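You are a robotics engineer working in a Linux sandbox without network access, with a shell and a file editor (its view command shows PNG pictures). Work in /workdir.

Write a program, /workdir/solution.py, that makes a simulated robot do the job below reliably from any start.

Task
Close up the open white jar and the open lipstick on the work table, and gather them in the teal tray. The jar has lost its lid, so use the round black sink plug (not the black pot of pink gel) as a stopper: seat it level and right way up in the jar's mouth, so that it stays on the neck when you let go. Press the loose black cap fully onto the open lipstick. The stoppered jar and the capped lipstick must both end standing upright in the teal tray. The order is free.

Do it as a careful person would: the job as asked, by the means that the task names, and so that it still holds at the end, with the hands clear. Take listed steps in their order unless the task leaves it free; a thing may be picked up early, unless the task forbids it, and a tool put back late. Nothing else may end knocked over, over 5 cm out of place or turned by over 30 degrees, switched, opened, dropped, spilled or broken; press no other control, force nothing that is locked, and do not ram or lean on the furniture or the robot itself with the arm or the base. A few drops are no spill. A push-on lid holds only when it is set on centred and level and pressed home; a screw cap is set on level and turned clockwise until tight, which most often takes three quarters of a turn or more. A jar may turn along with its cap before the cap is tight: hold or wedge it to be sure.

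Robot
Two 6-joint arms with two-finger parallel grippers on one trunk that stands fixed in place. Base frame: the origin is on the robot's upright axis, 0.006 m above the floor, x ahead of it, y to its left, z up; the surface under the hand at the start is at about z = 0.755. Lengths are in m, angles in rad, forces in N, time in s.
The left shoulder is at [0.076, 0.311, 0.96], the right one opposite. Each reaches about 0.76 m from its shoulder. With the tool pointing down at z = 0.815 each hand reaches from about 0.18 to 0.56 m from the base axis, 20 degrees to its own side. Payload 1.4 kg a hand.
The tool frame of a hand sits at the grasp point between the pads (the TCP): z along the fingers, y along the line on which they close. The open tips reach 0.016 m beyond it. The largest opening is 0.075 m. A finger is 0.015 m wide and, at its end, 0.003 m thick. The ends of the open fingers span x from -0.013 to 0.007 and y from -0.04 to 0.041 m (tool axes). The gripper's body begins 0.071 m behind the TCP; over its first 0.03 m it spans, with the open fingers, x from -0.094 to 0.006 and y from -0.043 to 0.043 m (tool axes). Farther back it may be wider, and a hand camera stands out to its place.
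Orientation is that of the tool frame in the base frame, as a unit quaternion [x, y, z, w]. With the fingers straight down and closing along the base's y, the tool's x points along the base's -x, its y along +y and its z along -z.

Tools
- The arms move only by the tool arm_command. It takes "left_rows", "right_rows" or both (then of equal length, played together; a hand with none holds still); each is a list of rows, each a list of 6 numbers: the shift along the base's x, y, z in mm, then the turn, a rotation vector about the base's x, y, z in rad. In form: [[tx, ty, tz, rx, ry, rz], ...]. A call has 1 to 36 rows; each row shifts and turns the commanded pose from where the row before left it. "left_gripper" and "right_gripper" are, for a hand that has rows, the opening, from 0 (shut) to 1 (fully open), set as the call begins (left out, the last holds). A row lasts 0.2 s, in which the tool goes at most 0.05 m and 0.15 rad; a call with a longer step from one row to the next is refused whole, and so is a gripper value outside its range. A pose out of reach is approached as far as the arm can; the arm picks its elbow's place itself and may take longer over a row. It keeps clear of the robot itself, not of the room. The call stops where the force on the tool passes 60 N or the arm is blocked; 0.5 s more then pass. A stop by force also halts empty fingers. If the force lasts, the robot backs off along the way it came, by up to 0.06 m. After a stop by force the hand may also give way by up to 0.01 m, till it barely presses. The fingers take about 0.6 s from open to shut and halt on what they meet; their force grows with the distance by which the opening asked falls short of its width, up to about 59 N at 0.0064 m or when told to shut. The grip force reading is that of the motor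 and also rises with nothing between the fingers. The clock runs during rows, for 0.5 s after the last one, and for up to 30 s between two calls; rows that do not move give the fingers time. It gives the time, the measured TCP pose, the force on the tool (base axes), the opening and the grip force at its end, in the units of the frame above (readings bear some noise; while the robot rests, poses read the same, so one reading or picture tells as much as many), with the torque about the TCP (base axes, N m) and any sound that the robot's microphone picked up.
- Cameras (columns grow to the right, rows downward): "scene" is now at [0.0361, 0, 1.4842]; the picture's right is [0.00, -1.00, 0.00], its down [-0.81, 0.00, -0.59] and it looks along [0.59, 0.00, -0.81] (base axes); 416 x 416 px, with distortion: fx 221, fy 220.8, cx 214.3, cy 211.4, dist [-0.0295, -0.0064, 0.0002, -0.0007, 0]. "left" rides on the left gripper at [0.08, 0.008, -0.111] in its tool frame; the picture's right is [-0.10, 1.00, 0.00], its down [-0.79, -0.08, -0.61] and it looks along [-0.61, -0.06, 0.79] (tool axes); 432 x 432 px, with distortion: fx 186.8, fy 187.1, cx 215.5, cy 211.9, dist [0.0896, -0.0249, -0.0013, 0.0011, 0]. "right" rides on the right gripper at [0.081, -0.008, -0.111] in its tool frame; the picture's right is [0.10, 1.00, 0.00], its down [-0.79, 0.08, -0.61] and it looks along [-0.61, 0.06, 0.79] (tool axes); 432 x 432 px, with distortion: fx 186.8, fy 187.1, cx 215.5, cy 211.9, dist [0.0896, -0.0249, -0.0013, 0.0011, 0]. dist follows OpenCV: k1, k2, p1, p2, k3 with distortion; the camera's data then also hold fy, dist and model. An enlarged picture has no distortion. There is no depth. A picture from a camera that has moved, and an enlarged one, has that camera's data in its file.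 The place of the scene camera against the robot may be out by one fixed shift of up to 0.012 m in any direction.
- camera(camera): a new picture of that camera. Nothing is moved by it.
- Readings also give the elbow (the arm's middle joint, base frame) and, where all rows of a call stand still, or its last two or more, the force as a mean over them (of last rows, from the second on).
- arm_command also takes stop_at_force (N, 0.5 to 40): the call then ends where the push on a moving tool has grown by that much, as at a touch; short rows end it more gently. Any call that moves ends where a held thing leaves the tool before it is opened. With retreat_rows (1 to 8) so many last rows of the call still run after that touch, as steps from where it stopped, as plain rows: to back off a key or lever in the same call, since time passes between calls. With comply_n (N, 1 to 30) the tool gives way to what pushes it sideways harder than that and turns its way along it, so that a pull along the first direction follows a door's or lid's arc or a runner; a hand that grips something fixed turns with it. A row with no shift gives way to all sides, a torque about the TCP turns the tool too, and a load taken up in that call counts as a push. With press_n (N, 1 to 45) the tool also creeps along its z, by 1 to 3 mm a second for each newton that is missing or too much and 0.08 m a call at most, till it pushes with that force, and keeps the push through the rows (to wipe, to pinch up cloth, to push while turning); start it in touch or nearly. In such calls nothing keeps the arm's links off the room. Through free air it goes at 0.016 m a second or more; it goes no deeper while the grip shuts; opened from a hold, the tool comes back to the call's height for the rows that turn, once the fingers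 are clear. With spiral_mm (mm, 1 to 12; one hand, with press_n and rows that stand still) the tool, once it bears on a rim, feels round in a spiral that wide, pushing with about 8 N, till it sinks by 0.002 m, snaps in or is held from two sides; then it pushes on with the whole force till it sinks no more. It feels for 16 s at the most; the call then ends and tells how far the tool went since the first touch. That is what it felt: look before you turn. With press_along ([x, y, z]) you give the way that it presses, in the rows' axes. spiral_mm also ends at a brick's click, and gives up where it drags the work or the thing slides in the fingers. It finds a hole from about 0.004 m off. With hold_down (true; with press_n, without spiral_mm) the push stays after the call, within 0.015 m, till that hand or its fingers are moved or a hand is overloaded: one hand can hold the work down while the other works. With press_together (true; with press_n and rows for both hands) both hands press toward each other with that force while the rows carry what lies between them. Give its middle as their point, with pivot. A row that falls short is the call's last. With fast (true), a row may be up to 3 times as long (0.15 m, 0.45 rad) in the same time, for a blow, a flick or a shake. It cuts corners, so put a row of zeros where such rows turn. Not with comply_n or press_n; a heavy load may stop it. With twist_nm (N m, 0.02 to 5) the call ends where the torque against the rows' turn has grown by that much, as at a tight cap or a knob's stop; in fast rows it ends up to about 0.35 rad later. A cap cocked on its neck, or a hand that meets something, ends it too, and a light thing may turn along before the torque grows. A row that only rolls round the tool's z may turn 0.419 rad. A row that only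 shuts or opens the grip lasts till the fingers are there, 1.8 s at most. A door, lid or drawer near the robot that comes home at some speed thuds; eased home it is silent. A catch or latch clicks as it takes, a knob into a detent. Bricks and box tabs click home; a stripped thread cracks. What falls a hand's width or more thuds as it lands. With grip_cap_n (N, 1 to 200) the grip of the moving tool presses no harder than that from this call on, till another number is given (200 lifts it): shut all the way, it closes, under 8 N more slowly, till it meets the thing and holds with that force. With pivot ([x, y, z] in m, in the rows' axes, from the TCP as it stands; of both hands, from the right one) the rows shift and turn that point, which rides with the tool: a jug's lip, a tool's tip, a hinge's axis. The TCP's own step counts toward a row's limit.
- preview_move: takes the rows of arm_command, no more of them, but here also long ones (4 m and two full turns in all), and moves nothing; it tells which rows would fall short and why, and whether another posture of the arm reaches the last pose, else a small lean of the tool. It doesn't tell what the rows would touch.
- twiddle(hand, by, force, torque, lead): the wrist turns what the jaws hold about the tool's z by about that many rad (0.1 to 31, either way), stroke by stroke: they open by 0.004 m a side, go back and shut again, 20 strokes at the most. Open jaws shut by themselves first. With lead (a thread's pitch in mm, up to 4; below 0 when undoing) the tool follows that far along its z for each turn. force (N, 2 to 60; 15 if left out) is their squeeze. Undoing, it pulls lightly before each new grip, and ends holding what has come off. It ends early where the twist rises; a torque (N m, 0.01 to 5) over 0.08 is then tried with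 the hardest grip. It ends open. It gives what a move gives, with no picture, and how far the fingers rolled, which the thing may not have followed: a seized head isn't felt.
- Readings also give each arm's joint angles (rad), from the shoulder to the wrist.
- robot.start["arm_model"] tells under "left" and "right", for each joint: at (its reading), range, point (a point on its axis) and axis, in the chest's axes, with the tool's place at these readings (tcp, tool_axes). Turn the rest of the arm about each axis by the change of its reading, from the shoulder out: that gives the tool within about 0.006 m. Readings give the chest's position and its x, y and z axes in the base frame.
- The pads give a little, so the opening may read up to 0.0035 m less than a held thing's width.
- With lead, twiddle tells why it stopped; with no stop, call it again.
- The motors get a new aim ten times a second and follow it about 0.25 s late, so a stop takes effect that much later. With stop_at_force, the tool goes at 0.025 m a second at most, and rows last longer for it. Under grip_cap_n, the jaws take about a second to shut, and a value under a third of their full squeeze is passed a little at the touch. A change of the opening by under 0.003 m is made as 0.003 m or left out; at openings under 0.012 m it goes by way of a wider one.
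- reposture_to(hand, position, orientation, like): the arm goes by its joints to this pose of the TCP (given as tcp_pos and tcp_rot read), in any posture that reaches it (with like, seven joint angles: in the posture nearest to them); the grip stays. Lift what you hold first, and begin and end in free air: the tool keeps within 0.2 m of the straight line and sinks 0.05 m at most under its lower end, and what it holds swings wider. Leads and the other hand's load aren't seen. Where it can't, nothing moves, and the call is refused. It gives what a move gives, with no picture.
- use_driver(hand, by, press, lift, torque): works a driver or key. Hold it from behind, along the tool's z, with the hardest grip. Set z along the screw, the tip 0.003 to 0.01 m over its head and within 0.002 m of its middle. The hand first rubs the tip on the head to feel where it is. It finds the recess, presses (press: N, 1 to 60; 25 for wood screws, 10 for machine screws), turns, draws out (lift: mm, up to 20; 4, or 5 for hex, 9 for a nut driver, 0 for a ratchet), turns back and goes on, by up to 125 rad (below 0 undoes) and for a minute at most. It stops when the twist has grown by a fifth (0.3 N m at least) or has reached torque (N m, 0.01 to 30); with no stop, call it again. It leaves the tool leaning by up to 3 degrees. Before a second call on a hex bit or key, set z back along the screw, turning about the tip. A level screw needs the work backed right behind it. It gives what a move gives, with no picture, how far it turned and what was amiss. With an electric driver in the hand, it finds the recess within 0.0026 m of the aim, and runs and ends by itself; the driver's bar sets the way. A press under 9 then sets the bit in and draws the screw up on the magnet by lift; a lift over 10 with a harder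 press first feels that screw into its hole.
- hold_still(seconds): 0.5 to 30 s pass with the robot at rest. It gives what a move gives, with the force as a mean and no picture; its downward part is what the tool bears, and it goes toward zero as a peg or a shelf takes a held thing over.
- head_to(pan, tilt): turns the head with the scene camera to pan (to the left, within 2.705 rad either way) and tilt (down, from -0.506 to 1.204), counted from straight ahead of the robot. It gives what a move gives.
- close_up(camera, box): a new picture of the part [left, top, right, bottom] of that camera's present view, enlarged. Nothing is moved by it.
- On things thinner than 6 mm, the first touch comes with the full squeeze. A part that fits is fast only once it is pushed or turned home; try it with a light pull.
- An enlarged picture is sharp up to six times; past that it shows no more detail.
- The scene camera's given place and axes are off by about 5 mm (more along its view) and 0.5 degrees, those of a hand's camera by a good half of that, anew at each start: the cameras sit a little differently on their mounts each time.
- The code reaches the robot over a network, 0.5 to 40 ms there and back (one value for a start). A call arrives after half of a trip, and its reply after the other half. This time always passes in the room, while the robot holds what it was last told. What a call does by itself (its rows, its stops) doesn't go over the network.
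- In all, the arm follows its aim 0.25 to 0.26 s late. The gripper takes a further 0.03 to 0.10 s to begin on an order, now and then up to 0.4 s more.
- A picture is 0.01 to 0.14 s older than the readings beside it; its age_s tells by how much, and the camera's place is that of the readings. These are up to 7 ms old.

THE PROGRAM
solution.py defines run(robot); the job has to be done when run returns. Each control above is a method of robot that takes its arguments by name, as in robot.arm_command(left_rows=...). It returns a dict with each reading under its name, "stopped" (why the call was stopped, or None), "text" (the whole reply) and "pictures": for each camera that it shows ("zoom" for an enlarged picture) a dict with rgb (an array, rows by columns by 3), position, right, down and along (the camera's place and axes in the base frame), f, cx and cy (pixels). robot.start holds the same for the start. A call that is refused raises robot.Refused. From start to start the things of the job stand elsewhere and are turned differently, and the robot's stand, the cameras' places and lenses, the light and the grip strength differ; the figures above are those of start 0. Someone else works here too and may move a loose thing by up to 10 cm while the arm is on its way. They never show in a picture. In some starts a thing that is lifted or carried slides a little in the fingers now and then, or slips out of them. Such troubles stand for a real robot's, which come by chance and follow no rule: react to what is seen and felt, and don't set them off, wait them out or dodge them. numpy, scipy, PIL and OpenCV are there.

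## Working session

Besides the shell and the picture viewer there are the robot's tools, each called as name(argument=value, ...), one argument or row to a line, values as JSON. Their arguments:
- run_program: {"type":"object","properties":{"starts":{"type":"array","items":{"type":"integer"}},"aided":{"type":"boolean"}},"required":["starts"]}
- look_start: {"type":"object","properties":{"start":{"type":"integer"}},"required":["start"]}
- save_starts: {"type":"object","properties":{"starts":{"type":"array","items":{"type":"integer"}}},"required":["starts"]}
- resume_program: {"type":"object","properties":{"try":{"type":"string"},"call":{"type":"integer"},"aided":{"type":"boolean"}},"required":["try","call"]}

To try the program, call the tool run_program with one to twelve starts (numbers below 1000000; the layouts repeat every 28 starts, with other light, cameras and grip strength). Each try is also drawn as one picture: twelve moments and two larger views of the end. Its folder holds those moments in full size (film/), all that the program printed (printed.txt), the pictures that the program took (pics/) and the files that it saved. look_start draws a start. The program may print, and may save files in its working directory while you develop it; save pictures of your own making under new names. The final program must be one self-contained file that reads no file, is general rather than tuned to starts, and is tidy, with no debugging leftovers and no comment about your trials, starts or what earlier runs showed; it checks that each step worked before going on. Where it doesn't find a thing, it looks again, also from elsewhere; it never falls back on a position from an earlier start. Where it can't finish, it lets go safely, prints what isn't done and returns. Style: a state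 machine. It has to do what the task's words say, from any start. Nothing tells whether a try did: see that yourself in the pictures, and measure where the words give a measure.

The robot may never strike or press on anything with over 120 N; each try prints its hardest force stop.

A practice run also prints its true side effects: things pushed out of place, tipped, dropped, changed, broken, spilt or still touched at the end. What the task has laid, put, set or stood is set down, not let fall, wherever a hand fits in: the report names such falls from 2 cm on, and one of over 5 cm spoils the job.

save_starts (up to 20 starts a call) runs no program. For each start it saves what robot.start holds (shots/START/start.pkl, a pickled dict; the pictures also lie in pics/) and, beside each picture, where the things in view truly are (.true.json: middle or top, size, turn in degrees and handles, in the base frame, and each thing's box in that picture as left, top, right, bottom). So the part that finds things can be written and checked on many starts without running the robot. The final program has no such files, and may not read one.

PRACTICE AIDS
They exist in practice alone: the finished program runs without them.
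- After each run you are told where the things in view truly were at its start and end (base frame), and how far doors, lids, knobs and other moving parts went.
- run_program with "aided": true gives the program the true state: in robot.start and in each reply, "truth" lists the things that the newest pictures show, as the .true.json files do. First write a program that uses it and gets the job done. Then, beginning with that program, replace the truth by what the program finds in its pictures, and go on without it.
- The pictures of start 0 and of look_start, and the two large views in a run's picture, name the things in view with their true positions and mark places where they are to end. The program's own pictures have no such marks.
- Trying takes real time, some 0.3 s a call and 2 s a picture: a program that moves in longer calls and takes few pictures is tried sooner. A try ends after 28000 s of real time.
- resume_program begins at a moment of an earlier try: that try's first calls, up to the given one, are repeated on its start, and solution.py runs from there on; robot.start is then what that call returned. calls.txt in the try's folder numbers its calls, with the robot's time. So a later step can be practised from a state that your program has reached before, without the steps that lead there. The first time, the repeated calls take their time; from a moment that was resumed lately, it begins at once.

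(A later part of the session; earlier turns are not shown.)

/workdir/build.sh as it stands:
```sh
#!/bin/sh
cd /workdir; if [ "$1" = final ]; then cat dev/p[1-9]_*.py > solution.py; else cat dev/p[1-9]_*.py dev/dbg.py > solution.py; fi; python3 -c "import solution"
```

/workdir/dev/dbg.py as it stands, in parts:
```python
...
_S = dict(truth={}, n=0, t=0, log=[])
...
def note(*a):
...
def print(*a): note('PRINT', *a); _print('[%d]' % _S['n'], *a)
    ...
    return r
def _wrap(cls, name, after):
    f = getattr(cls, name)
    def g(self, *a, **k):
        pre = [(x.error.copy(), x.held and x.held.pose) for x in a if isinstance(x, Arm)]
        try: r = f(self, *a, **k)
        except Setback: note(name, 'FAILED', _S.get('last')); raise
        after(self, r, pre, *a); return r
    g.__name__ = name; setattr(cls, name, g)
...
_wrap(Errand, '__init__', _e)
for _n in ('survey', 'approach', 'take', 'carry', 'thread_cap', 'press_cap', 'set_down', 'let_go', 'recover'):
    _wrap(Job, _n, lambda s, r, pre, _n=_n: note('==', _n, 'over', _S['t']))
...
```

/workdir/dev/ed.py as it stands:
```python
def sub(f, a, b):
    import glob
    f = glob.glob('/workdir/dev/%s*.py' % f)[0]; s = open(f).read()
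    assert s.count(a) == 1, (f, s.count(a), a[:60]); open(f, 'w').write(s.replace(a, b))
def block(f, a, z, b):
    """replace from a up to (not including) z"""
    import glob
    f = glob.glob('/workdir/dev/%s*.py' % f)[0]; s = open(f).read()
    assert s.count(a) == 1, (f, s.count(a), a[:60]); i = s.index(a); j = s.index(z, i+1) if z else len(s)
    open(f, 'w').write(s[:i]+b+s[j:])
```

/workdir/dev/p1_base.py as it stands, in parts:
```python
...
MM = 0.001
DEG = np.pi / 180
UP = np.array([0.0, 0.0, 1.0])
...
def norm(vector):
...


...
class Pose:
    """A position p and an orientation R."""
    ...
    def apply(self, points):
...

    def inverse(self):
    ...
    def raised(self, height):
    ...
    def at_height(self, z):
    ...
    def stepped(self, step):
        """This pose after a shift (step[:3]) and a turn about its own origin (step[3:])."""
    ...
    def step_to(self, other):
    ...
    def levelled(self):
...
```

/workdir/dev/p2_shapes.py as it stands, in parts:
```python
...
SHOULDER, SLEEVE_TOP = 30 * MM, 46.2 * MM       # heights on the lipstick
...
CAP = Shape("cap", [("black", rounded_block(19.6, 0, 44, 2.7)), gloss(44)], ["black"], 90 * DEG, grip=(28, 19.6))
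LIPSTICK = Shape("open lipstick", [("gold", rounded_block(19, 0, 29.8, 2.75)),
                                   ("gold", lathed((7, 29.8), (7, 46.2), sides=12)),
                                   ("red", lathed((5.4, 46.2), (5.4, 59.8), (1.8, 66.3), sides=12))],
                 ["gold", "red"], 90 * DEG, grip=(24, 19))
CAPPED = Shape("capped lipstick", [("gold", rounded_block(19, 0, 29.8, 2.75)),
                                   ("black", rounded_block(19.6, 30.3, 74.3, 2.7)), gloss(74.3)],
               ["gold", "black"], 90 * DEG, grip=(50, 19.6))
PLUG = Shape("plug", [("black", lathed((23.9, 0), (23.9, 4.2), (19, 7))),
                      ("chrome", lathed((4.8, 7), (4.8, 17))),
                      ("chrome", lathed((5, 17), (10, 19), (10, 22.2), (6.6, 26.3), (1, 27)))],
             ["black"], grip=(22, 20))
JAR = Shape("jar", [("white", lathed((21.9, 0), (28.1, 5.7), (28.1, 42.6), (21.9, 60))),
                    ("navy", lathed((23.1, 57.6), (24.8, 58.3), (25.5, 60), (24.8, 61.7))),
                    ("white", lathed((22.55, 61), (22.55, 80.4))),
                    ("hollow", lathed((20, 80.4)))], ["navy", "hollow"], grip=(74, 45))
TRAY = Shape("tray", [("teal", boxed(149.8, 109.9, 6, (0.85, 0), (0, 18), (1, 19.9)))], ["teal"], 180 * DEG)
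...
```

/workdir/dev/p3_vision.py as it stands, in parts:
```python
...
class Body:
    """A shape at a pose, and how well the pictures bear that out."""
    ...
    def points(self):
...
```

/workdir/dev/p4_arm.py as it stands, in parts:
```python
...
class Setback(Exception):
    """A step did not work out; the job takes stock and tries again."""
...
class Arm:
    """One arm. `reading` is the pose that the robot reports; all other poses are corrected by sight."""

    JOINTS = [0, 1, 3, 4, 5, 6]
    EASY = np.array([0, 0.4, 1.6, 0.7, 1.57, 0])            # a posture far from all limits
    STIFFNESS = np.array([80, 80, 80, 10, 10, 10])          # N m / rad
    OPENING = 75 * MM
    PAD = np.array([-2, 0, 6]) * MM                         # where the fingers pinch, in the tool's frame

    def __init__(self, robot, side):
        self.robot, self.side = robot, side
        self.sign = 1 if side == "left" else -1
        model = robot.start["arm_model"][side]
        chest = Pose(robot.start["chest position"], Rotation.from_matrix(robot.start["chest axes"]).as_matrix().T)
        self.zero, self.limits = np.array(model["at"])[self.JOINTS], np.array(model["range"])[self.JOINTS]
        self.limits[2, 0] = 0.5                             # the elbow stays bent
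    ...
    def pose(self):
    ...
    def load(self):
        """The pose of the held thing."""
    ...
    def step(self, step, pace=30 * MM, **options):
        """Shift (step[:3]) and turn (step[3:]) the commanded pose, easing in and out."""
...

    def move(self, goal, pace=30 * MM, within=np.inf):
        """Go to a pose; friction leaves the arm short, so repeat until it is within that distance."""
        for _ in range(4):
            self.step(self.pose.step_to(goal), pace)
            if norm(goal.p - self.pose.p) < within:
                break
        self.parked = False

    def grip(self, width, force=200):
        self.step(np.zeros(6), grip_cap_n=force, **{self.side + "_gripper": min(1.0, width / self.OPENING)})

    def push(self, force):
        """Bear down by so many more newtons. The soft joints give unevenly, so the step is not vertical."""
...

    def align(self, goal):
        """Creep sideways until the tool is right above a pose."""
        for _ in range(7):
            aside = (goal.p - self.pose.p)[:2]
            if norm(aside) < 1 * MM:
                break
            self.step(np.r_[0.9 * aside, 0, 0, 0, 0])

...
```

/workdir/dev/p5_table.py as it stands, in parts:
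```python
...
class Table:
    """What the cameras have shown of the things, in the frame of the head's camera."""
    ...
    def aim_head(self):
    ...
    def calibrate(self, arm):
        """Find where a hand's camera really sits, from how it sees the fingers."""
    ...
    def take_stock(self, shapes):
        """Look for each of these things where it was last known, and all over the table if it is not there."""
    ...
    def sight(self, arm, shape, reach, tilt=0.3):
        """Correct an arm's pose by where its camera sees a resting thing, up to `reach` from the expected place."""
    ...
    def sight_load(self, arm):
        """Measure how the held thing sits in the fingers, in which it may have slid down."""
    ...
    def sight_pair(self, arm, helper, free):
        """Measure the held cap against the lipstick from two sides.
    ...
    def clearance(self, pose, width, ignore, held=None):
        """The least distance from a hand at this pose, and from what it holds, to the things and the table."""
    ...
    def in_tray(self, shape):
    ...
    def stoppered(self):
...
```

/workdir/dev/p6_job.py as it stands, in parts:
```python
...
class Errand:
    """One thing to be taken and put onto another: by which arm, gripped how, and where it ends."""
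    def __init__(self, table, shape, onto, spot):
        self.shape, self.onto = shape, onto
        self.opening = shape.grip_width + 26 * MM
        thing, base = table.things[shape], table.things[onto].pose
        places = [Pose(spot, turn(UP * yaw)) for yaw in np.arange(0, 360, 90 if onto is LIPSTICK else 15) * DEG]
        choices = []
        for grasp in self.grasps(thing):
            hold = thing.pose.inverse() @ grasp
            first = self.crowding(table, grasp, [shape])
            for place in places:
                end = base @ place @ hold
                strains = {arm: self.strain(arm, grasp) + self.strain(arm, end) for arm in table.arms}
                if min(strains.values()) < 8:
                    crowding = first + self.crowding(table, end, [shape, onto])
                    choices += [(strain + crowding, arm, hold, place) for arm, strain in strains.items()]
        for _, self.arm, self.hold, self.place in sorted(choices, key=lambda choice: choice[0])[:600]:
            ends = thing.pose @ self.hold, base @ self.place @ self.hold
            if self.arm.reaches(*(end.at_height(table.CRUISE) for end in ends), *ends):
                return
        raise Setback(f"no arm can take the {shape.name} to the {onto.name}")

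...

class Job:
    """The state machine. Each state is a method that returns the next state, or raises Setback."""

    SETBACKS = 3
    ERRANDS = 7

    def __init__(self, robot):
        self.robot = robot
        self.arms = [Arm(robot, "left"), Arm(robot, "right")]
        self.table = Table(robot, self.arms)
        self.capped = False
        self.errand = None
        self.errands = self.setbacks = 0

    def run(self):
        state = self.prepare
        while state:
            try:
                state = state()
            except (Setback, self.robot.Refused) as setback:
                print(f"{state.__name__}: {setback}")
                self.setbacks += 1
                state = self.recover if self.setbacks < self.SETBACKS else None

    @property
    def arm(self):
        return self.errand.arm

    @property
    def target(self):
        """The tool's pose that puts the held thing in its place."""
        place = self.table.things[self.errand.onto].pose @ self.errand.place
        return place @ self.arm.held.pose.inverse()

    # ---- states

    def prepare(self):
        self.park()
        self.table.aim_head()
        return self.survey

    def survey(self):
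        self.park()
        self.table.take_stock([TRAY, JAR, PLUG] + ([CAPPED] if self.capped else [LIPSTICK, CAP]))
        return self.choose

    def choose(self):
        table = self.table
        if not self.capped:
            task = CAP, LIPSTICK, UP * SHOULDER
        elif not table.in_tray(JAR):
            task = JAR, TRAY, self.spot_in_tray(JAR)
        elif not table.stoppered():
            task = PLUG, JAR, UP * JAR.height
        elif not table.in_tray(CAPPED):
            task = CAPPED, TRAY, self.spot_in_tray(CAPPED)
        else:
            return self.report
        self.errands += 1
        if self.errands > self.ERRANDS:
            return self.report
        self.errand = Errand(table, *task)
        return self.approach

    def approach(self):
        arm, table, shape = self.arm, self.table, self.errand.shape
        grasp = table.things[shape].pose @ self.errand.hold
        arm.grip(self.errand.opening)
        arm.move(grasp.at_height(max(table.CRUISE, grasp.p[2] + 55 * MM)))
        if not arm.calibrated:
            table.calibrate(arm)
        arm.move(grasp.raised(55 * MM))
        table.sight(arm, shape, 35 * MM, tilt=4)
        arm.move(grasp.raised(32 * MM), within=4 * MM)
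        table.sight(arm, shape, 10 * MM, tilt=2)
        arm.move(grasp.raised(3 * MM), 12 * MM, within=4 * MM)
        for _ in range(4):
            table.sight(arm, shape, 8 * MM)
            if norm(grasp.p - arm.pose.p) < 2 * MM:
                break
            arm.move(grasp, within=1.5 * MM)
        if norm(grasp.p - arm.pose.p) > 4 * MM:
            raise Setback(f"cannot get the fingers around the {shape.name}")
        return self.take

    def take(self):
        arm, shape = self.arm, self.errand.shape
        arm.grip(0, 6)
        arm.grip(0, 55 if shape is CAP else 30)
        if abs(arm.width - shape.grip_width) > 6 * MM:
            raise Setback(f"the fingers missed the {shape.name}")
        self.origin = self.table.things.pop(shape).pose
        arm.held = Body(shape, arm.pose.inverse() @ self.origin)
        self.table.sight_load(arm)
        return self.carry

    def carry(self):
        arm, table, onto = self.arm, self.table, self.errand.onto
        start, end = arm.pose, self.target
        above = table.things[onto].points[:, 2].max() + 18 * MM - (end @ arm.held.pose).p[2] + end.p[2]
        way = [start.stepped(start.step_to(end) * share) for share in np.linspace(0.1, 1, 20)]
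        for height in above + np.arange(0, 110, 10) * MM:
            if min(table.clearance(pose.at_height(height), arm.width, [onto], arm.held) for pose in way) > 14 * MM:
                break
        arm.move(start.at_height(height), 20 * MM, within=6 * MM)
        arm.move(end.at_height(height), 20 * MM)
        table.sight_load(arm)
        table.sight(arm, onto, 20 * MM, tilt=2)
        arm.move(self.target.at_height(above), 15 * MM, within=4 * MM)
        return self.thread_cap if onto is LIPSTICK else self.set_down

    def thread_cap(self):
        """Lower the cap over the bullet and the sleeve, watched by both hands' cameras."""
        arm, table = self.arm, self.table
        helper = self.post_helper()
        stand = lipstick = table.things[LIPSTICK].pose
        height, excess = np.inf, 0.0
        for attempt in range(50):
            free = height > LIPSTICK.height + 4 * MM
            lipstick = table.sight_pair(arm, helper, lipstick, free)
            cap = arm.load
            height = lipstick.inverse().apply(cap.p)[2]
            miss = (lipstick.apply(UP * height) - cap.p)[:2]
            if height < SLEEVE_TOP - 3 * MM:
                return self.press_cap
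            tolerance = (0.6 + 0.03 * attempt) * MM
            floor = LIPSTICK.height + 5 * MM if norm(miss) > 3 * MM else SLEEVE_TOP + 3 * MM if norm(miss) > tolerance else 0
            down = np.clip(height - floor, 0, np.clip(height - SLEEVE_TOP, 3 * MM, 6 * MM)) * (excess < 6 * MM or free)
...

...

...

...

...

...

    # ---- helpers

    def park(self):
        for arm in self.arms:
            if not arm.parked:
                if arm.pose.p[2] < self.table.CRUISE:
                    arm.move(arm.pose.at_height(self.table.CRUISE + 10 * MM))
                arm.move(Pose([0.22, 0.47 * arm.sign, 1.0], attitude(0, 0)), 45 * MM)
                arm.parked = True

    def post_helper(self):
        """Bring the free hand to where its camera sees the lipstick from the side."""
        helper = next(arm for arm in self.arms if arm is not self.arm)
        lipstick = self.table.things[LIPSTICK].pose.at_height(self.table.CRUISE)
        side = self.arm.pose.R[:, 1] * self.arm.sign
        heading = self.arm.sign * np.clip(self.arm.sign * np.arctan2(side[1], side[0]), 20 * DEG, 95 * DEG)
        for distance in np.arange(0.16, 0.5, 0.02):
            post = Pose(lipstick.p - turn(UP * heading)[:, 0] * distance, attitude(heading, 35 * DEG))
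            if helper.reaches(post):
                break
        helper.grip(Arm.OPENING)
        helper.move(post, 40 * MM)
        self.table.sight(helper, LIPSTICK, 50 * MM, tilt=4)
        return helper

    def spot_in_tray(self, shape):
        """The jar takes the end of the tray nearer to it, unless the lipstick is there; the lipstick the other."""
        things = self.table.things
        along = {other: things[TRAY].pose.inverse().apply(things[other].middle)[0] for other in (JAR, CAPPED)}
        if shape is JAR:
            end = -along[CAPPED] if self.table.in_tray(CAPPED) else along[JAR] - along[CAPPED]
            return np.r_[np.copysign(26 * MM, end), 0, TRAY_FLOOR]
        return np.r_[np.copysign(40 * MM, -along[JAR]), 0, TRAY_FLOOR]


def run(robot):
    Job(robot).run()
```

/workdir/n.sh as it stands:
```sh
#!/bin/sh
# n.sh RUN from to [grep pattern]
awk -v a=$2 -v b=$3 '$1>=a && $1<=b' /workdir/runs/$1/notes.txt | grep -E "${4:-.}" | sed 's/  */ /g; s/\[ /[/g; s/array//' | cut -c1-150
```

```bash
cd /workdir && ./n.sh 015_start8 95 260 "sight|load|rest|ERRAND|PRINT|==|HEARD"
```

```text
 98 == thread_cap over 50.50
124 HEARD snap STOP None 0.02 0.07
127 == press_cap over 82.70
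130 == let_go over 86.80
138 == survey over 97.00
138 ERRAND jar right [(30, 22, 73), (48, 22, 104)]
143 sight right jar m0.69 s0.95 err [-4.1 0.2 -1.7 -0.4 1.1 -1.2] d [-9.7 -6.1 -0.8 2.1 -0.6 0. ]
146 sight right jar m0.73 s0.97 err [-3.4 0.1 -1.7 -0.4 1.2 -1.2] d [0.6 -0.1 0. 0. 0.1 0. ]
149 sight right jar m0.58 s0.95 err [-3. -0.2 -1.3 -0.3 1. -1.2] d [0.5 -0.3 0.4 0.1 -0.2 0. ]
149 == approach over 109.30
152 load jar m0.57 s0.93 w 44.60 d [0. -0.2 -0.1 0. -0. -0. ] tilt 0.01
152 == take over 113.80
156 load jar m0.65 s0.91 w 44.30 d [-0.3 -0.1 0.3 0.1 0.7 -0. ] tilt 0.82
157 sight right tray m0.84 s0.98 err [-0.9 -4.7 -4.1 -0.3 0.5 0.6] d [2.1 -4.5 -2.8 -0. -0.5 1.9]
158 == carry over 120.20
159 load jar m0.66 s0.91 w 44.30 d [-0.1 0. 0.1 -0. -0. 0. ] tilt 0.28
160 sight right tray m0.86 s0.97 err [-0.8 -4.6 -3.8 -0.3 0.3 0.7] d [0.1 0.1 0.2 0. -0.3 0.1]
163 load jar m0.66 s0.92 w 44.30 d [0.3 -0. -0.2 -0. 0.2 0. ] tilt 0.08
164 sight right tray m0.77 s0.96 err [-1.2 -3.7 -3.6 -0.7 0.6 0.6] d [-0.3 0.9 0.2 -0.4 0.3 -0. ]
166 sight right tray m0.75 s0.95 err [-0.8 -3.9 -3.4 -0.7 0.6 0.6] d [0.4 -0.1 0.2 0. -0. -0. ]
174 load jar m0.63 s0.94 w 44.30 d [-0. 0. -0. -0. -0. 0.] tilt 0.81
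175 sight right tray m0.74 s0.95 err [-0.5 -4. -3.6 -0.7 0.5 0.6] d [0.3 -0.1 -0.2 -0.1 -0. 0. ]
175 rest [-3.2 -3.4 -0.6] 0.82
175 == set_down over 128.60
178 == let_go over 132.50
184 == survey over 137.80
184 ERRAND plug right [(30, 22, 61), (48, 22, 79)]
188 sight right plug m0.93 s0.96 err [-5.1 -1.5 -0.6 0.2 -0.2 0.6] d [-4.6 2.5 3. 0.9 -0.7 -0. ]
190 sight right plug m0.94 s0.98 err [-5.7 0.6 -0.4 0.1 0.1 0.6] d [-0.6 2.1 0.3 -0.1 0.3 -0. ]
192 sight right plug m0.93 s0.98 err [-3.9 0.4 -0.8 0.3 0.1 0.6] d [1.8 -0.2 -0.4 0.1 0. 0. ]
197 sight right plug m0.91 s0.98 err [-3.4 -1.4 -1.1 0.2 0.2 0.6] d [0.5 -1.8 -0.3 -0.1 0. -0. ]
197 == approach over 151.10
200 load plug m0.92 s0.96 w 19.50 d [0.1 -1.6 0.2 -0.1 0.1 0. ] tilt 0.16
200 == take over 155.10
204 load plug m0.61 s0.96 w 19.50 d [-0. 0. 0.1 0. 0.1 -0. ] tilt 1.61
205 sight right jar m0.74 s0.98 err [-0.9 -2.1 -4.7 -1.4 1. 0.6] d [2.5 -0.8 -3.6 -1.6 0.8 -0. ]
206 == carry over 162.40
207 load plug m0.63 s0.96 w 19.50 d [-0. -0. 0. -0. -0. 0.] tilt 0.16
208 sight right jar m0.75 s0.99 err [-0.7 -2.1 -4.6 -1.4 0.8 0.6] d [0.2 -0. 0.1 -0. -0.2 -0. ]
210 load plug m0.62 s0.92 w 19.50 d [0. 0. 0. 0. 0. -0.] tilt 0.29
211 sight right jar m0.62 s0.93 err [-0.7 -2.7 -4.2 -1.4 0.8 0.6] d [0. -0.5 0.4 0.1 0. 0. ]
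213 sight right jar m0.81 s0.96 err [-1.2 -2.2 -4.3 -1.3 0.8 0.6] d [-0.5 0.5 -0.1 0.1 -0.1 -0. ]
222 load plug m0.89 s0.95 w 19.40 d [0. 0. -0. 0. 0. -0.] tilt 0.38
223 sight right jar m0.82 s0.98 err [-1.9 -1.4 -4.7 -1.4 0.9 0.6] d [-0.8 0.8 -0.3 -0.1 0.1 0. ]
223 rest [-0.7 -2.6 0.6] 0.27
226 load plug m0.60 s0.96 w 19.40 d [0.1 -0. -0. -0.1 0.1 0. ] tilt 1.11
227 sight right jar m0.67 s0.96 err [-2.2 -0.9 -5.3 -1.4 1. 0.6] d [-0.3 0.5 -0.6 -0.1 0.1 0. ]
230 load plug m0.61 s0.97 w 19.40 d [-0. 0. 0. 0. -0. -0.] tilt 0.42
231 sight right jar m0.63 s0.94 err [-2.5 -0.6 -5. -1.4 1.1 0.6] d [-0.2 0.3 0.2 0.1 0.1 0. ]
234 sight right jar m0.57 s0.92 err [-2.7 -0.5 -4.2 -1.3 1. 0.6] d [-0.2 0.1 0.9 0.1 -0. 0. ]
245 load plug m0.86 s0.97 w 19.40 d [-0. 0. -0. 0. 0. -0.] tilt 0.61
246 sight right jar m0.80 s0.98 err [-5.1 -2. -4.1 -1.3 1. 0.6] d [-2.4 -1.5 0.1 0. -0.1 -0. ]
246 rest [0.3 0.7 0.5] 0.66
246 == set_down over 183.20
249 == let_go over 187.80
255 == survey over 192.70
255 ERRAND capped lipstick left [(-56, 29, 49), (-57, 29, 20)]
259 sight left capped m0.88 s0.97 err [-8.7 0.4 4.8 -2.7 -0.9 4.8] d [-6.8 -2. -0.3 -0.1 0.6 1.3]
```

```bash
cd /workdir && grep -n "true" runs/015_start1/notes.txt | grep plug | head -3 | cut -c1-220; grep -n -B6 -A6 "PRINT" runs/015_start3/notes.txt | head -30 | cut -c1-160; grep "true" runs/015_start3/notes.txt | grep jar | head -3 | cut -c1-200; sed -n 1,12p runs/015_start1/calls.txt | cut -c1-100
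```

```text
1:  1    true lip 478 34 788 y129 t0 | jar 481 -127 795 y6 t0 | plug 304 -162 768 y-119 t0 | tray 324 -7 765 y-132 t0 | cap 427 156 777 y83 t0
117-151 confirm capped m0.72 s0.77 (array([514.8, 186.1, 760. ]), 12, 0)
118-151 == survey over 93.30
119-151 ERRAND jar left [(-30, 36, 44), (-30, 36, 97)]
120-154    true jar 515 42 806 y176 t0
121-155 sight FAILED jar m0.10 s0.26
122-155 approach FAILED jar m0.10 s0.26
123:155 PRINT approach: the jar is not where it was
124-155 == recover over 103.70
125-158 == let_go over 107.80
126-160 confirm tray m0.96 s0.84 (array([386.8,  74.7, 760. ]), 120, 0)
127-161 confirm jar m0.00 s0.11 None
128-162 confirm plug m0.92 s0.93 (array([ 491. , -116.9,  760. ]), 0, 0)
129-163 confirm capped m0.72 s0.54 (array([514.8, 186.2, 760. ]), 14, 0)
--
247-297 == let_go over 230.70
248-300 confirm tray m0.94 s0.81 (array([386.9,  74.8, 760. ]), 120, 0)
249-301 confirm jar m0.75 s0.98 (array([404.8,  47.7, 763.5]), 0, 0)
250-302 confirm plug m0.78 s0.91 (array([404.6,  46.8, 843.9]), 15, 0)
251-303 confirm capped m0.02 s0.47 None
252-306 survey FAILED capped m0.04 s0.11
253:306 PRINT survey: cannot find the capped lipstick
254-306 == recover over 235.40
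255-309 == let_go over 239.10
256-311 confirm tray m0.90 s0.81 (array([386.9,  74.8, 760. ]), 120, 0)
257-312 confirm jar m0.75 s0.97 (array([404.8,  47.7, 763.5]), 0, 0)
258-313 confirm plug m0.79 s0.93 (array([404.6,  46.8, 843.9]), 15, 0)
259-316 survey FAILED capped m0.07 s0.11
260:316 PRINT survey: cannot find the capped lipstick
  1    true lip 507 194 799 y12 t0 | jar 524 -29 806 y176 t0 | plug 486 -111 779 y3 t0 | tray 383 82 776 y-61 t0 | cap 438 231 788 y96 t0
154    true jar 515 42 806 y176 t0
178    true jar 515 43 806 y176 t0
1 3.1 s arm_command
2 6.1 s arm_command
3 7.2 s head_to
4 7.2 s camera
5 7.3 s close_up
6 7.3 s close_up
7 7.4 s close_up
8 7.4 s close_up
9 8.6 s close_up
10 8.9 s close_up
11 9.2 s close_up
12 9.6 s close_up
```

```bash
cd /workdir && python3 - <<'E'
import sys; sys.path.insert(0,'dev')
from ed import *
block('p4','    def move(self','    def grip(','''    def shift(self, shift):
        self.step(np.r_[shift, 0, 0, 0], 15 * MM)

    def move(self, goal, pace=30 * MM, within=np.inf):
        """Go to a pose. Friction leaves the arm short, so top the move up, but by no more than friction explains."""
        self.parked = False
        self.step(self.pose.step_to(goal), pace)
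        extra = np.zeros(3)
        for _ in range(3):
            if norm(goal.p - self.pose.p) < within or norm(extra) > self.PLAY:
                break
            extra += goal.p - self.pose.p
            self.step(self.pose.step_to(goal), pace)

''')
block('p4','\n    def align(',None,'')
sub('p4','''    OPENING = 75 * MM
''','''    PLAY = 12 * MM                                          # how far the command travels up or down before the arm does
    OPENING = 75 * MM
''')
block('p6','class Job:','    # ---- helpers','''class Job:
    """The state machine. Each state is a method that returns the next state, or raises Setback."""

    SETBACKS = 4
    ERRANDS = 9

    def __init__(self, robot):
        self.robot = robot
        self.arms = [Arm(robot, "left"), Arm(robot, "right")]
        self.table = Table(robot, self.arms)
        self.capped = False
        self.errand = None
        self.errands = self.setbacks = 0

    def run(self):
        state = self.prepare
        while state:
            try:
                state = state()
            except (Setback, self.robot.Refused) as setback:
                print(f"{state.__name__}: {setback}")
                self.setbacks += 1
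                state = self.recover if self.setbacks < self.SETBACKS else None

    @property
    def arm(self):
        return self.errand.arm

    @property
    def place(self):
        """Where the thing of the errand is to end."""
        onto = self.errand.onto
        return (self.table.things[onto].pose if onto else Pose()) @ self.errand.place

    @property
    def target(self):
        """The tool's pose that puts the held thing in its place."""
        return self.place @ self.arm.held.pose.inverse()

    @property
    def shapes(self):
        return [TRAY, JAR, PLUG] + ([CAPPED] if self.capped else [LIPSTICK, CAP])

    # ---- states

    def prepare(self):
        self.park()
        self.table.aim_head()
        return self.survey

    def survey(self):
        self.errand = None
        self.park()
        self.table.take_stock(self.shapes)
        return self.choose

    def choose(self):
        table = self.table
        if not self.capped:
            task = CAP, LIPSTICK, UP * SHOULDER
        elif not table.in_tray(JAR):
            task = JAR, TRAY, self.spot_in_tray(JAR)
        elif not table.stoppered():
            task = PLUG, JAR, UP * JAR.height
        elif not table.in_tray(CAPPED):
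            task = CAPPED, TRAY, self.spot_in_tray(CAPPED)
        else:
            return self.report
        self.errands += 1
        if self.errands > self.ERRANDS:
            return self.report
        self.errand = Errand(table, *task)
        return self.approach

    def approach(self):
        arm, table, shape = self.arm, self.table, self.errand.shape
        grasp = table.things[shape].pose @ self.errand.hold
        arm.grip(self.errand.opening)
        arm.move(grasp.at_height(max(table.CRUISE, grasp.p[2] + 55 * MM)))
        if not arm.calibrated:
            table.calibrate(arm)
        arm.move(grasp.raised(55 * MM))
        table.sight(arm, shape, 35 * MM, tilt=4)
        arm.move(grasp.raised(32 * MM), within=4 * MM)
        table.sight(arm, shape, 10 * MM)
        arm.move(grasp.raised(3 * MM), 12 * MM, within=4 * MM)
        for _ in range(4):
            table.sight(arm, shape, 8 * MM)
            if norm(grasp.p - arm.pose.p) < 2 * MM:
                break
            arm.move(grasp, within=1.5 * MM)
        if norm(grasp.p - arm.pose.p) > 4 * MM:
            raise Setback(f"cannot get the fingers around the {shape.name}")
        return self.take

    def take(self):
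        arm, shape = self.arm, self.errand.shape
        arm.grip(0, 6)
        arm.grip(0, 55 if shape is CAP else 30)
        if abs(arm.width - shape.grip_width) > 6 * MM:
            raise Setback(f"the fingers missed the {shape.name}")
        arm.held = Body(shape, arm.pose.inverse() @ self.table.things.pop(shape).pose)
        return self.carry

    def carry(self):
        arm, table, onto = self.arm, self.table, self.errand.onto
        top = table.things[onto].points[:, 2].max() + 22 * MM
        arm.move(arm.pose.raised(25 * MM), 15 * MM)
        table.sight_load(arm)
        self.ferry(self.place.at_height(top))
        table.sight_load(arm)
        table.sight(arm, onto, 20 * MM, tilt=2)
        arm.move(self.target.raised(top - self.place.p[2]), 15 * MM, within=4 * MM)
        return self.thread_cap if onto is LIPSTICK else self.set_down

    def thread_cap(self):
        """Lower the cap over the bullet and the sleeve, watched by both hands' cameras."""
        arm, table = self.arm, self.table
        lipstick = table.things[LIPSTICK]
        helper = self.post_helper()
        table.sight_load(arm)
        for _ in range(3):
            table.sight_pair(arm, helper, True)
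            if arm.load.tilt < 1.2 * DEG:
                break
            arm.move(self.place.at_height(arm.load.p[2]) @ arm.held.pose.inverse())

        def mouth():
            table.sight_pair(arm, helper, arm.load.p[2] > lipstick.points[:, 2].max() + 4 * MM)
            return lipstick.pose.apply(UP * SLEEVE_TOP)

        self.lower(mouth, 0.55 * MM, through=True)
        lipstick.pose = lipstick.pose.levelled()
        return self.press_cap

    def press_cap(self):
        arm, table = self.arm, self.table
        arm.heard, force = "", 0
        self.lower(lambda: self.place.p, 4 * MM)
        while "snap" not in arm.heard and force < 48:
            arm.push(3)
            force += 3
        arm.push(3)
        arm.push(-force - 3)
        note('force', force)
        if "snap" not in arm.heard:
            raise Setback("the cap does not snap home")
        self.capped = True
        table.things[CAPPED] = Body(CAPPED, arm.load.levelled().at_height(table.things.pop(LIPSTICK).pose.p[2]))
        return self.let_go

    def set_down(self):
        arm, table, shape, onto = self.arm, self.table, self.errand.shape, self.errand.onto

        def seat():
            table.sight(arm, onto, 8 * MM)
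            return self.place.p

        for _ in range(3):
            self.lower(seat, 1.1 * MM if onto is JAR else 4 * MM)
            table.sight_load(arm)
            note('rest', (self.place.p - arm.load.p) * 1000, arm.load.tilt / DEG)
            if abs(self.place.p[2] - arm.load.p[2]) < 3 * MM and arm.load.tilt < 5 * DEG:
                table.things[shape] = Body(shape, arm.load.levelled().at_height(self.place.p[2]))
                return self.let_go
            arm.move(self.target.raised(15 * MM), 12 * MM, within=5 * MM)
        raise Setback(f"cannot seat the {shape.name} on the {onto.name}")

    def put_back(self):
        """Stand the held thing where it came from."""
        arm, errand = self.arm, self.errand
        errand.onto, errand.place = None, errand.origin
        self.ferry(self.place.raised(20 * MM))
        self.lower(lambda: self.place.p, 5 * MM)
        self.table.things[errand.shape] = Body(errand.shape, self.place)
        return self.let_go

    def let_go(self):
        arm = self.arm
        arm.held = None
        arm.grip(arm.width + 5 * MM)
        arm.grip(self.errand.opening)
        arm.move(arm.pose.raised(50 * MM), 12 * MM)
        return self.survey

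    def recover(self):
        if not self.errand:
            return self.survey if self.table.head else self.prepare
        return self.put_back if self.arm.held and self.errand.onto else self.let_go

    def report(self):
        print("done")

''')
sub('p6','''    # ---- helpers
''','''    # ---- helpers

    def ferry(self, place):
        """Take the held thing over to a pose, as low as the things on the way allow."""
        arm, table = self.arm, self.table
        start, end = arm.pose, place @ arm.held.pose.inverse()
        way = [start.stepped(start.step_to(end) * share) for share in np.linspace(0.1, 1, 20)]
        for height in end.p[2] + np.arange(0, 130, 10) * MM:
            if min(table.clearance(pose.at_height(height), arm.width, [], arm.held) for pose in way) > 14 * MM:
                break
        arm.move(start.at_height(max(height, start.p[2])), 20 * MM, within=6 * MM)
        arm.move(end.at_height(height), 20 * MM)

    def lower(self, seat, tolerance, through=False):
        """Lower the load in small steps onto, or `through`, the point that seat() measures anew each time.

        A sideways move in touch would only drag the seat along, so a load that lands off centre is lifted clear."""
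        arm, brink = self.arm, 3 * MM
        lag, expected, close = 0.0, np.inf, False
        for attempt in range(90):
            miss = seat() - arm.load.p
            gap, off = -miss[2], norm(miss[:2]) / tolerance / (1 + attempt / 100)
            if through and gap < -2.5 * MM:
                return
            lag = max(0.0, lag + gap - expected) if close == (gap < brink) else 0.0
            close = gap < brink
            note('lower', miss * 1000, 'lag', lag * 1000, 'tilt', arm.load.tilt / DEG, self.place.tilt / DEG)
            if not close and lag > 2 * arm.PLAY or gap < -20 * MM:
                break
            if not close:
                down = np.clip(gap - brink - 1.5 * MM * off ** 2 if off > 1 else gap, 0, max(1.5 * MM, 0.35 * gap))
                arm.shift(np.r_[0.8 * miss[:2], -down])
            elif off < 2 and lag < 4.5 * MM:
                down = 2 * MM
                arm.shift(-UP * down)
            elif off < 2 and not through:
                arm.shift(UP * lag)
                return
            else:
                down = -lag - 5 * MM
                arm.shift(UP * (arm.PLAY - down))
                arm.shift(-UP * arm.PLAY)
            expected = gap - down
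        raise Setback(f"the {arm.held.shape.name} does not go down into its place")
''')
sub('p6','''        thing, base = table.things[shape], table.things[onto].pose
''','''        thing, base = table.things[shape], table.things[onto].pose
        self.origin = thing.pose
''')
sub('dbg',"'press_cap', 'set_down',","'press_cap', 'set_down', 'put_back',")
sub('dbg','''def _wrap(cls''','''_best = best_fit
def best_fit(view, scene, body, guesses, reach):
    _best(view, scene, body, guesses, reach); _S['last'] = '%s m%.2f s%.2f' % (body.shape.name[:6], body.match, body.support)
def _wrap(cls''')
E
./build.sh
```

```text
(no output)
```

run_program(
  starts=[1,2,4,5,6,7],
  aided=true,
)

```text
start 1: the program ran to its end; ended at 347 s after 471 calls; force stops 0; side effects: tray lipstick/cap is still touched; picture: runs/018_start1/film.png
truly, at the start (base frame, m): lipstick middle [0.478, 0.034, 0.788], turned 129.0 degrees; nail remover jar middle [0.481, -0.127, 0.795], turned 6.0 degrees; teal sorting tray top [0.324, -0.007, 0.758], turned -132.0 degrees; plug middle [0.304, -0.162, 0.768], turned -119.0 degrees; lipstick cap middle [0.427, 0.156, 0.777], turned 83.0 degrees; sorting tray middle [0.324, -0.007, 0.765], turned -132.0 degrees; used tip bar middle [0.56, 0.09, 0.764], turned 89.0 degrees; settled polish bottle middle [0.534, -0.219, 0.792], turned -97.0 degrees; settled polish bottle middle [0.539, -0.17, 0.792], turned -97.0 degrees; settled polish bottle middle [0.545, -0.12, 0.792], turned -97.0 degrees; bare tip bar middle [0.573, 0.204, 0.764], turned 83.0 degrees; used tip bar middle [0.604, 0.084, 0.764], turned 92.0 degrees; badge blank middle [0.537, -0.28, 0.759], turned -97.0 degrees; filled resin mould middle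 [0.566, -0.032, 0.762], turned 91.0 degrees; bare tip bar middle [0.618, 0.199, 0.764], turned 86.0 degrees; badge blank middle [0.528, -0.355, 0.759], turned -97.0 degrees
truly, at the end (base frame, m): lipstick middle [0.353, 0.025, 0.792], turned 122.0 degrees; nail remover jar middle [0.307, -0.024, 0.799], turned 36.0 degrees; teal sorting tray top [0.324, -0.006, 0.758], turned -132.0 degrees; plug middle [0.305, -0.025, 0.852], turned -100.0 degrees; lipstick cap middle [0.353, 0.025, 0.811], turned 33.0 degrees; sorting tray middle [0.324, -0.006, 0.765], turned -132.0 degrees; used tip bar middle [0.56, 0.09, 0.764], turned 89.0 degrees; filled resin mould middle [0.566, -0.032, 0.762], turned 91.0 degrees; settled polish bottle middle [0.545, -0.12, 0.792], turned -97.0 degrees; used tip bar middle [0.604, 0.084, 0.764], turned 92.0 degrees; settled polish bottle middle [0.539, -0.17, 0.792], turned -97.0 degrees; bare tip bar middle [0.573, 0.204, 0.764], turned 83.0 degrees; settled polish bottle middle [0.534, -0.219, 0.792], turned -97.0 degrees; electric nail file middle [0.654, -0.001, 0.767], turned 85.0 degrees; electric nail file switch middle [0.649, -0.062, 0.783], slid to 0.0 (shut 0.0, open 0.012); bare tip bar middle [0.618, 0.199, 0.764], turned 86.0 degrees
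truly, parts that move: remover tin lid turns from 0 (shut) to 105 (open) degrees: -0 at the start, -0 to -0 on the way, -0 at the end; electric nail file switch slides from 0 (shut) to 12 (open) mm: 0 at the start, 0 to 0 on the way, 0 at the end
[315] set_down: cannot make out the capped lipstick in the fingers
[337] put_back: the capped lipstick does not go down into its place
[398] set_down: cannot make out the capped lipstick in the fingers
[471] set_down: cannot make out the capped lipstick in the fingers
cpu 23 {'lip': (353, 25, 792, 122, 1), 'jar': (307, -24, 799, 36, 0), 'plug': (305, -25, 852, -100, 0), 'tray': (324, -6, 765, -132, 0), 'cap': (353, 25, 811, 33, 1)}

start 2: the program ran to its end; ended at 201 s after 283 calls; force stops 0; side effects: none; picture: runs/018_start2/film.png
truly, at the start (base frame, m): lipstick middle [0.36, 0.157, 0.784], turned -19.0 degrees; nail remover jar middle [0.485, -0.045, 0.791], turned -9.0 degrees; teal sorting tray top [0.35, 0.028, 0.754], turned 6.0 degrees; plug middle [0.38, -0.12, 0.764], turned -36.0 degrees; lipstick cap middle [0.416, 0.192, 0.773], turned 97.0 degrees; sorting tray middle [0.35, 0.028, 0.761], turned 6.0 degrees; settled polish bottle middle [0.603, -0.097, 0.788], turned -83.0 degrees; settled polish bottle middle [0.609, -0.147, 0.788], turned -83.0 degrees; settled polish bottle middle [0.596, -0.048, 0.788], turned -83.0 degrees; used tip bar middle [0.561, 0.16, 0.76], turned 103.0 degrees; bare tip bar middle [0.547, 0.274, 0.76], turned 97.0 degrees; badge blank middle [0.626, -0.205, 0.755], turned -83.0 degrees; used tip bar middle [0.606, 0.165, 0.76], turned 106.0 degrees; filled resin mould middle [0.595, 0.043, 0.758], turned 105.0 degrees; bare tip bar middle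 [0.592, 0.279, 0.76], turned 100.0 degrees; badge blank middle [0.635, -0.28, 0.755], turned -83.0 degrees
truly, at the end (base frame, m): lipstick middle [0.315, 0.019, 0.788], turned -8.0 degrees; nail remover jar middle [0.378, 0.032, 0.795], turned 10.0 degrees; teal sorting tray top [0.35, 0.028, 0.754], turned 6.0 degrees; plug middle [0.377, 0.032, 0.848], turned -15.0 degrees; painted tip bar middle [0.533, 0.388, 0.76], turned 91.0 degrees; painted tip bar middle [0.577, 0.393, 0.76], turned 94.0 degrees; bare tip bar middle [0.547, 0.274, 0.76], turned 97.0 degrees
truly, parts that move: electric nail file switch slides from 0 (shut) to 12 (open) mm: 0 at the start, 0 to 0 on the way, 0 at the end; remover tin lid turns from 0 (shut) to 105 (open) degrees: -0 at the start, -0 to -0 on the way, -0 at the end
[265] survey: cannot find the capped lipstick
[271] survey: cannot find the capped lipstick
[277] survey: cannot find the capped lipstick
[283] survey: cannot find the capped lipstick
cpu 18 {'lip': (315, 19, 788, -8, 0), 'jar': (378, 32, 795, 10, 0), 'plug': (377, 32, 848, -15, 0), 'tray': (350, 28, 761, 6, 0), 'cap': (315, 19, 807, 81, 0)}

start 4: the program ran to its end; ended at 206 s after 318 calls; force stops 0; side effects: none; picture: runs/018_start4/film.png
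truly, at the start (base frame, m): lipstick middle [0.511, 0.036, 0.789], turned -112.0 degrees; nail remover jar middle [0.467, -0.081, 0.796], turned -160.0 degrees; teal sorting tray top [0.31, -0.053, 0.76], turned -80.0 degrees; plug middle [0.434, -0.185, 0.77], turned -45.0 degrees; lipstick cap middle [0.426, 0.149, 0.778], turned 85.0 degrees; sorting tray middle [0.31, -0.053, 0.766], turned -80.0 degrees; used tip bar middle [0.561, 0.086, 0.765], turned 91.0 degrees; bare tip bar middle [0.572, 0.2, 0.765], turned 85.0 degrees; settled polish bottle middle [0.547, -0.174, 0.793], turned -95.0 degrees; settled polish bottle middle [0.551, -0.124, 0.793], turned -95.0 degrees; settled polish bottle middle [0.542, -0.224, 0.793], turned -95.0 degrees; used tip bar middle [0.606, 0.082, 0.765], turned 94.0 degrees; filled resin mould middle [0.57, -0.036, 0.763], turned 93.0 degrees; bare tip bar middle [0.616, 0.196, 0.765], turned 88.0 degrees; badge blank middle [0.546, -0.284, 0.76], turned -95.0 degrees; painted tip bar middle [0.582, 0.315, 0.765], turned 79.0 degrees
truly, at the end (base frame, m): lipstick middle [0.514, 0.035, 0.789], turned -112.0 degrees; nail remover jar middle [0.317, -0.077, 0.8], turned -149.0 degrees; teal sorting tray top [0.31, -0.053, 0.76], turned -80.0 degrees; plug middle [0.315, -0.077, 0.854], turned -20.0 degrees; badge blank middle [0.532, -0.434, 0.76], turned -95.0 degrees; silver bangle middle [0.516, -0.608, 0.762], turned 85.0 degrees; badge blank middle [0.539, -0.359, 0.76], turned -95.0 degrees; steel cuff middle [0.509, -0.683, 0.766], turned 85.0 degrees; badge blank middle [0.546, -0.284, 0.76], turned -95.0 degrees; painted tip bar middle [0.582, 0.315, 0.765], turned 79.0 degrees; settled polish bottle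 middle [0.542, -0.224, 0.793], turned -95.0 degrees
truly, parts that move: remover tin lid turns from 0 (shut) to 105 (open) degrees: -0 at the start, -0 to -0 on the way, -0 at the end; electric nail file switch slides from 0 (shut) to 12 (open) mm: 0 at the start, 0 to 0 on the way, 0 at the end
[302] survey: cannot find the plug
[308] survey: cannot find the jar and the plug
[313] survey: cannot find the jar and the plug
[318] survey: cannot find the jar and the plug
cpu 18 {'lip': (514, 35, 789, -112, 0), 'jar': (317, -77, 800, -149, 0), 'plug': (315, -77, 854, -20, 0), 'tray': (310, -53, 766, -80, 0), 'cap': (514, 35, 809, 68, 0)}

start 5: the program ran to its end; ended at 209 s after 266 calls; force stops 0; side effects: none; picture: runs/018_start5/film.png
truly, at the start (base frame, m): lipstick middle [0.486, 0.23, 0.8], turned -11.0 degrees; nail remover jar middle [0.459, -0.088, 0.807], turned -173.0 degrees; teal sorting tray top [0.337, -0.005, 0.771], turned 62.0 degrees; plug middle [0.379, -0.26, 0.781], turned -22.0 degrees; sorting tray middle [0.337, -0.005, 0.777], turned 62.0 degrees; lipstick cap middle [0.442, 0.162, 0.789], turned 85.0 degrees; settled polish bottle middle [0.568, -0.111, 0.804], turned -95.0 degrees; settled polish bottle middle [0.563, -0.16, 0.804], turned -95.0 degrees; filled resin mould middle [0.586, -0.022, 0.774], turned 93.0 degrees; badge blank middle [0.563, -0.271, 0.771], turned -95.0 degrees; painted tip bar middle [0.598, 0.328, 0.776], turned 79.0 degrees; used tip bar middle [0.577, 0.099, 0.776], turned 91.0 degrees
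truly, at the end (base frame, m): lipstick middle [0.357, 0.027, 0.804], turned -90.0 degrees; nail remover jar middle [0.327, -0.025, 0.811], turned -158.0 degrees; teal sorting tray top [0.337, -0.005, 0.771], turned 62.0 degrees; plug middle [0.326, -0.025, 0.865], turned 25.0 degrees; badge blank middle [0.55, -0.42, 0.771], turned -95.0 degrees; silver ring middle [0.54, -0.52, 0.771], turned 85.0 degrees; silver bangle middle [0.534, -0.595, 0.773], turned 85.0 degrees; badge blank middle [0.556, -0.346, 0.771], turned -95.0 degrees
truly, parts that move: electric nail file switch slides from 0 (shut) to 12 (open) mm: 0 at the start, 0 to 0 on the way, 0 at the end; remover tin lid turns from 0 (shut) to 105 (open) degrees: -0 at the start, -0 to -0 on the way, -0 at the end
[266] done
cpu 16 {'lip': (357, 27, 804, -90, 0), 'jar': (327, -25, 811, -158, 0), 'plug': (326, -25, 865, 25, 0), 'tray': (337, -5, 777, 62, 0), 'cap': (357, 27, 824, 2, 0)}

start 6: the program ran to its end; ended at 209 s after 283 calls; force stops 0; side effects: none; picture: runs/018_start6/film.png
truly, at the start (base frame, m): lipstick middle [0.384, 0.107, 0.801], turned 134.0 degrees; nail remover jar middle [0.478, -0.063, 0.808], turned -66.0 degrees; teal sorting tray top [0.336, -0.026, 0.771], turned -95.0 degrees; plug middle [0.406, -0.201, 0.782], turned 78.0 degrees; lipstick cap middle [0.454, 0.159, 0.79], turned 83.0 degrees; sorting tray middle [0.336, -0.026, 0.778], turned -95.0 degrees; used tip bar middle [0.588, 0.092, 0.777], turned 89.0 degrees; bare tip bar middle [0.601, 0.207, 0.777], turned 83.0 degrees; settled polish bottle middle [0.566, -0.167, 0.805], turned -97.0 degrees; settled polish bottle middle [0.572, -0.117, 0.805], turned -97.0 degrees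; settled polish bottle middle [0.56, -0.217, 0.805], turned -97.0 degrees; used tip bar middle [0.632, 0.087, 0.777], turned 92.0 degrees; filled resin mould middle [0.593, -0.029, 0.775], turned 91.0 degrees; bare tip bar middle [0.646, 0.201, 0.777], turned 86.0 degrees; painted tip bar middle [0.615, 0.321, 0.777], turned 77.0 degrees; badge blank middle [0.563, -0.277, 0.772], turned -97.0 degrees
truly, at the end (base frame, m): lipstick middle [0.339, 0.014, 0.805], turned 99.0 degrees; nail remover jar middle [0.336, -0.048, 0.812], turned -59.0 degrees; teal sorting tray top [0.336, -0.026, 0.771], turned -95.0 degrees; plug middle [0.334, -0.049, 0.866], turned 104.0 degrees; silver ring middle [0.533, -0.526, 0.772], turned 83.0 degrees; badge blank middle [0.545, -0.426, 0.772], turned -97.0 degrees; silver bangle middle [0.524, -0.6, 0.774], turned 83.0 degrees; badge blank middle [0.554, -0.352, 0.772], turned -97.0 degrees; steel cuff middle [0.516, -0.674, 0.778], turned 83.0 degrees
truly, parts that move: electric nail file switch slides from 0 (shut) to 12 (open) mm: 0 at the start, 0 to 0 on the way, 0 at the end; remover tin lid turns from 0 (shut) to 105 (open) degrees: -0 at the start, -0 to -0 on the way, -0 at the end
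[283] done
cpu 16 {'lip': (339, 14, 805, 99, 0), 'jar': (336, -48, 812, -59, 0), 'plug': (334, -49, 866, 104, 0), 'tray': (336, -26, 778, -95, 0), 'cap': (339, 14, 824, 9, 0)}

start 7: the program ran to its end; ended at 215 s after 304 calls; force stops 0; side effects: none; picture: runs/018_start7/film.png
truly, at the start (base frame, m): lipstick middle [0.39, 0.167, 0.79], turned 145.0 degrees; nail remover jar middle [0.526, -0.107, 0.797], turned -90.0 degrees; teal sorting tray top [0.39, 0.007, 0.76], turned 96.0 degrees; plug middle [0.411, -0.204, 0.77], turned 16.0 degrees; sorting tray middle [0.39, 0.007, 0.767], turned 96.0 degrees; painted tip bar middle [0.556, 0.365, 0.766], turned 88.0 degrees; lipstick cap middle [0.43, 0.175, 0.779], turned 94.0 degrees; settled polish bottle middle [0.602, -0.123, 0.794], turned -86.0 degrees; settled polish bottle middle [0.606, -0.173, 0.794], turned -86.0 degrees; settled polish bottle middle [0.598, -0.073, 0.794], turned -86.0 degrees; painted tip bar middle [0.601, 0.368, 0.766], turned 91.0 degrees; bare tip bar middle [0.564, 0.25, 0.766], turned 94.0 degrees; badge blank middle [0.62, -0.232, 0.761], turned -86.0 degrees; filled resin mould middle [0.602, 0.017, 0.764], turned 102.0 degrees; badge blank middle [0.625, -0.307, 0.761], turned -86.0 degrees
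truly, at the end (base frame, m): lipstick middle [0.388, 0.046, 0.794], turned 111.0 degrees; nail remover jar middle [0.397, -0.018, 0.801], turned -88.0 degrees; teal sorting tray top [0.39, 0.007, 0.76], turned 96.0 degrees; plug middle [0.396, -0.018, 0.854], turned 37.0 degrees; painted tip bar middle [0.556, 0.365, 0.766], turned 88.0 degrees
truly, parts that move: electric nail file switch slides from 0 (shut) to 12 (open) mm: 0 at the start, 0 to 0 on the way, 0 at the end; remover tin lid turns from 0 (shut) to 105 (open) degrees: -0 at the start, -0 to -0 on the way, -0 at the end
[280] survey: cannot find the capped lipstick
[288] survey: cannot find the capped lipstick
[296] survey: cannot find the capped lipstick
[304] survey: cannot find the capped lipstick
cpu 17 {'lip': (388, 46, 794, 111, 0), 'jar': (397, -18, 801, -88, 0), 'plug': (396, -18, 854, 37, 0), 'tray': (390, 7, 767, 96, 0), 'cap': (388, 46, 813, 20, 0)}
```

```bash
cd /workdir && export OMP_NUM_THREADS=1; grep -h "confirm capped" runs/018_start*/notes.txt | awk '{print $4,$5}' | tr '\n' ' '; echo; ./n.sh 018_start4 285 308 "confirm|rest"; ./n.sh 018_start1 312 315 "load"; ./n.sh 018_start2 255 262 "capped"; ./n.sh 018_start7 270 277 "capped"; for s in 1 2 4 5 6 7; do grep -E "carry over|thread_cap over|press_cap over|force" runs/018_start$s/notes.txt | head -4 | awk '{printf "%s %s %s; ", $1,$2,$3}'; echo; done
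```

```text
m0.80 s0.90 m0.80 s0.91 m0.80 s0.90 m0.79 s0.92 m0.80 s0.90 m0.83 s0.89 m0.83 s0.90 m0.83 s0.90 m0.17 s0.52 m0.78 s0.86 m0.78 s0.86 m0.79 s0.84 m0.79 s0.84 m0.78 s0.84 m0.79 s0.85 m0.84 s0.99 m0.84 s0.99 m0.84 s0.99 m0.47 s0.90 m0.79 s0.98 m0.79 s0.98 m0.79 s0.98 m0.34 s0.85 m0.34 s0.91 m0.80 s0.96 m0.80 s0.94 m0.81 s0.93 m0.39 s0.68 m0.40 s0.72 m0.40 s0.75 m0.41 s0.70 m0.40 s0.72 m0.39 s0.72 m0.40 s0.73 m0.40 s0.75 m0.40 s0.74 
291 rest [0.5 -0. -0.6] 1.20
296 confirm tray m0.95 s0.91 (([297.9, -55.5, 760. ]), 100, 0)
297 confirm jar m0.63 s0.99 (([303.8, -78.8, 763.5]), 10, 0)
298 confirm plug m0.75 s0.69 None
299 confirm capped m0.79 s0.84 (([500.5, 31.1, 758.5]), -20, 0)
303 confirm tray m0.95 s0.94 (([297.9, -55.5, 760. ]), 100, 0)
304 confirm jar m0.10 s0.60 None
305 confirm capped m0.79 s0.84 (([500.5, 31.1, 758.5]), -20, 0)
315 sight_load FAILED capped m0.00 s0.23
262 confirm capped m0.17 s0.52 None
275 confirm capped m0.39 s0.68 None
40 == carry; 129 == thread_cap; 140 force 3; 140 == press_cap; 
36 == carry; 80 == thread_cap; 92 force 6; 92 == press_cap; 
33 == carry; 167 == thread_cap; 184 force 18; 184 == press_cap; 
33 == carry; 89 == thread_cap; 101 force 9; 101 == press_cap; 
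32 == carry; 85 == thread_cap; 98 force 9; 98 == press_cap; 
40 == carry; 90 == thread_cap; 108 force 24; 108 == press_cap; 
```

```bash
cd /workdir && export OMP_NUM_THREADS=1; python3 dev/replay.py 018_start4 298 304 018_start1 315 018_start2 262 018_start7 275 018_start6 283 018_start5 266
```

```text
(no output)
```

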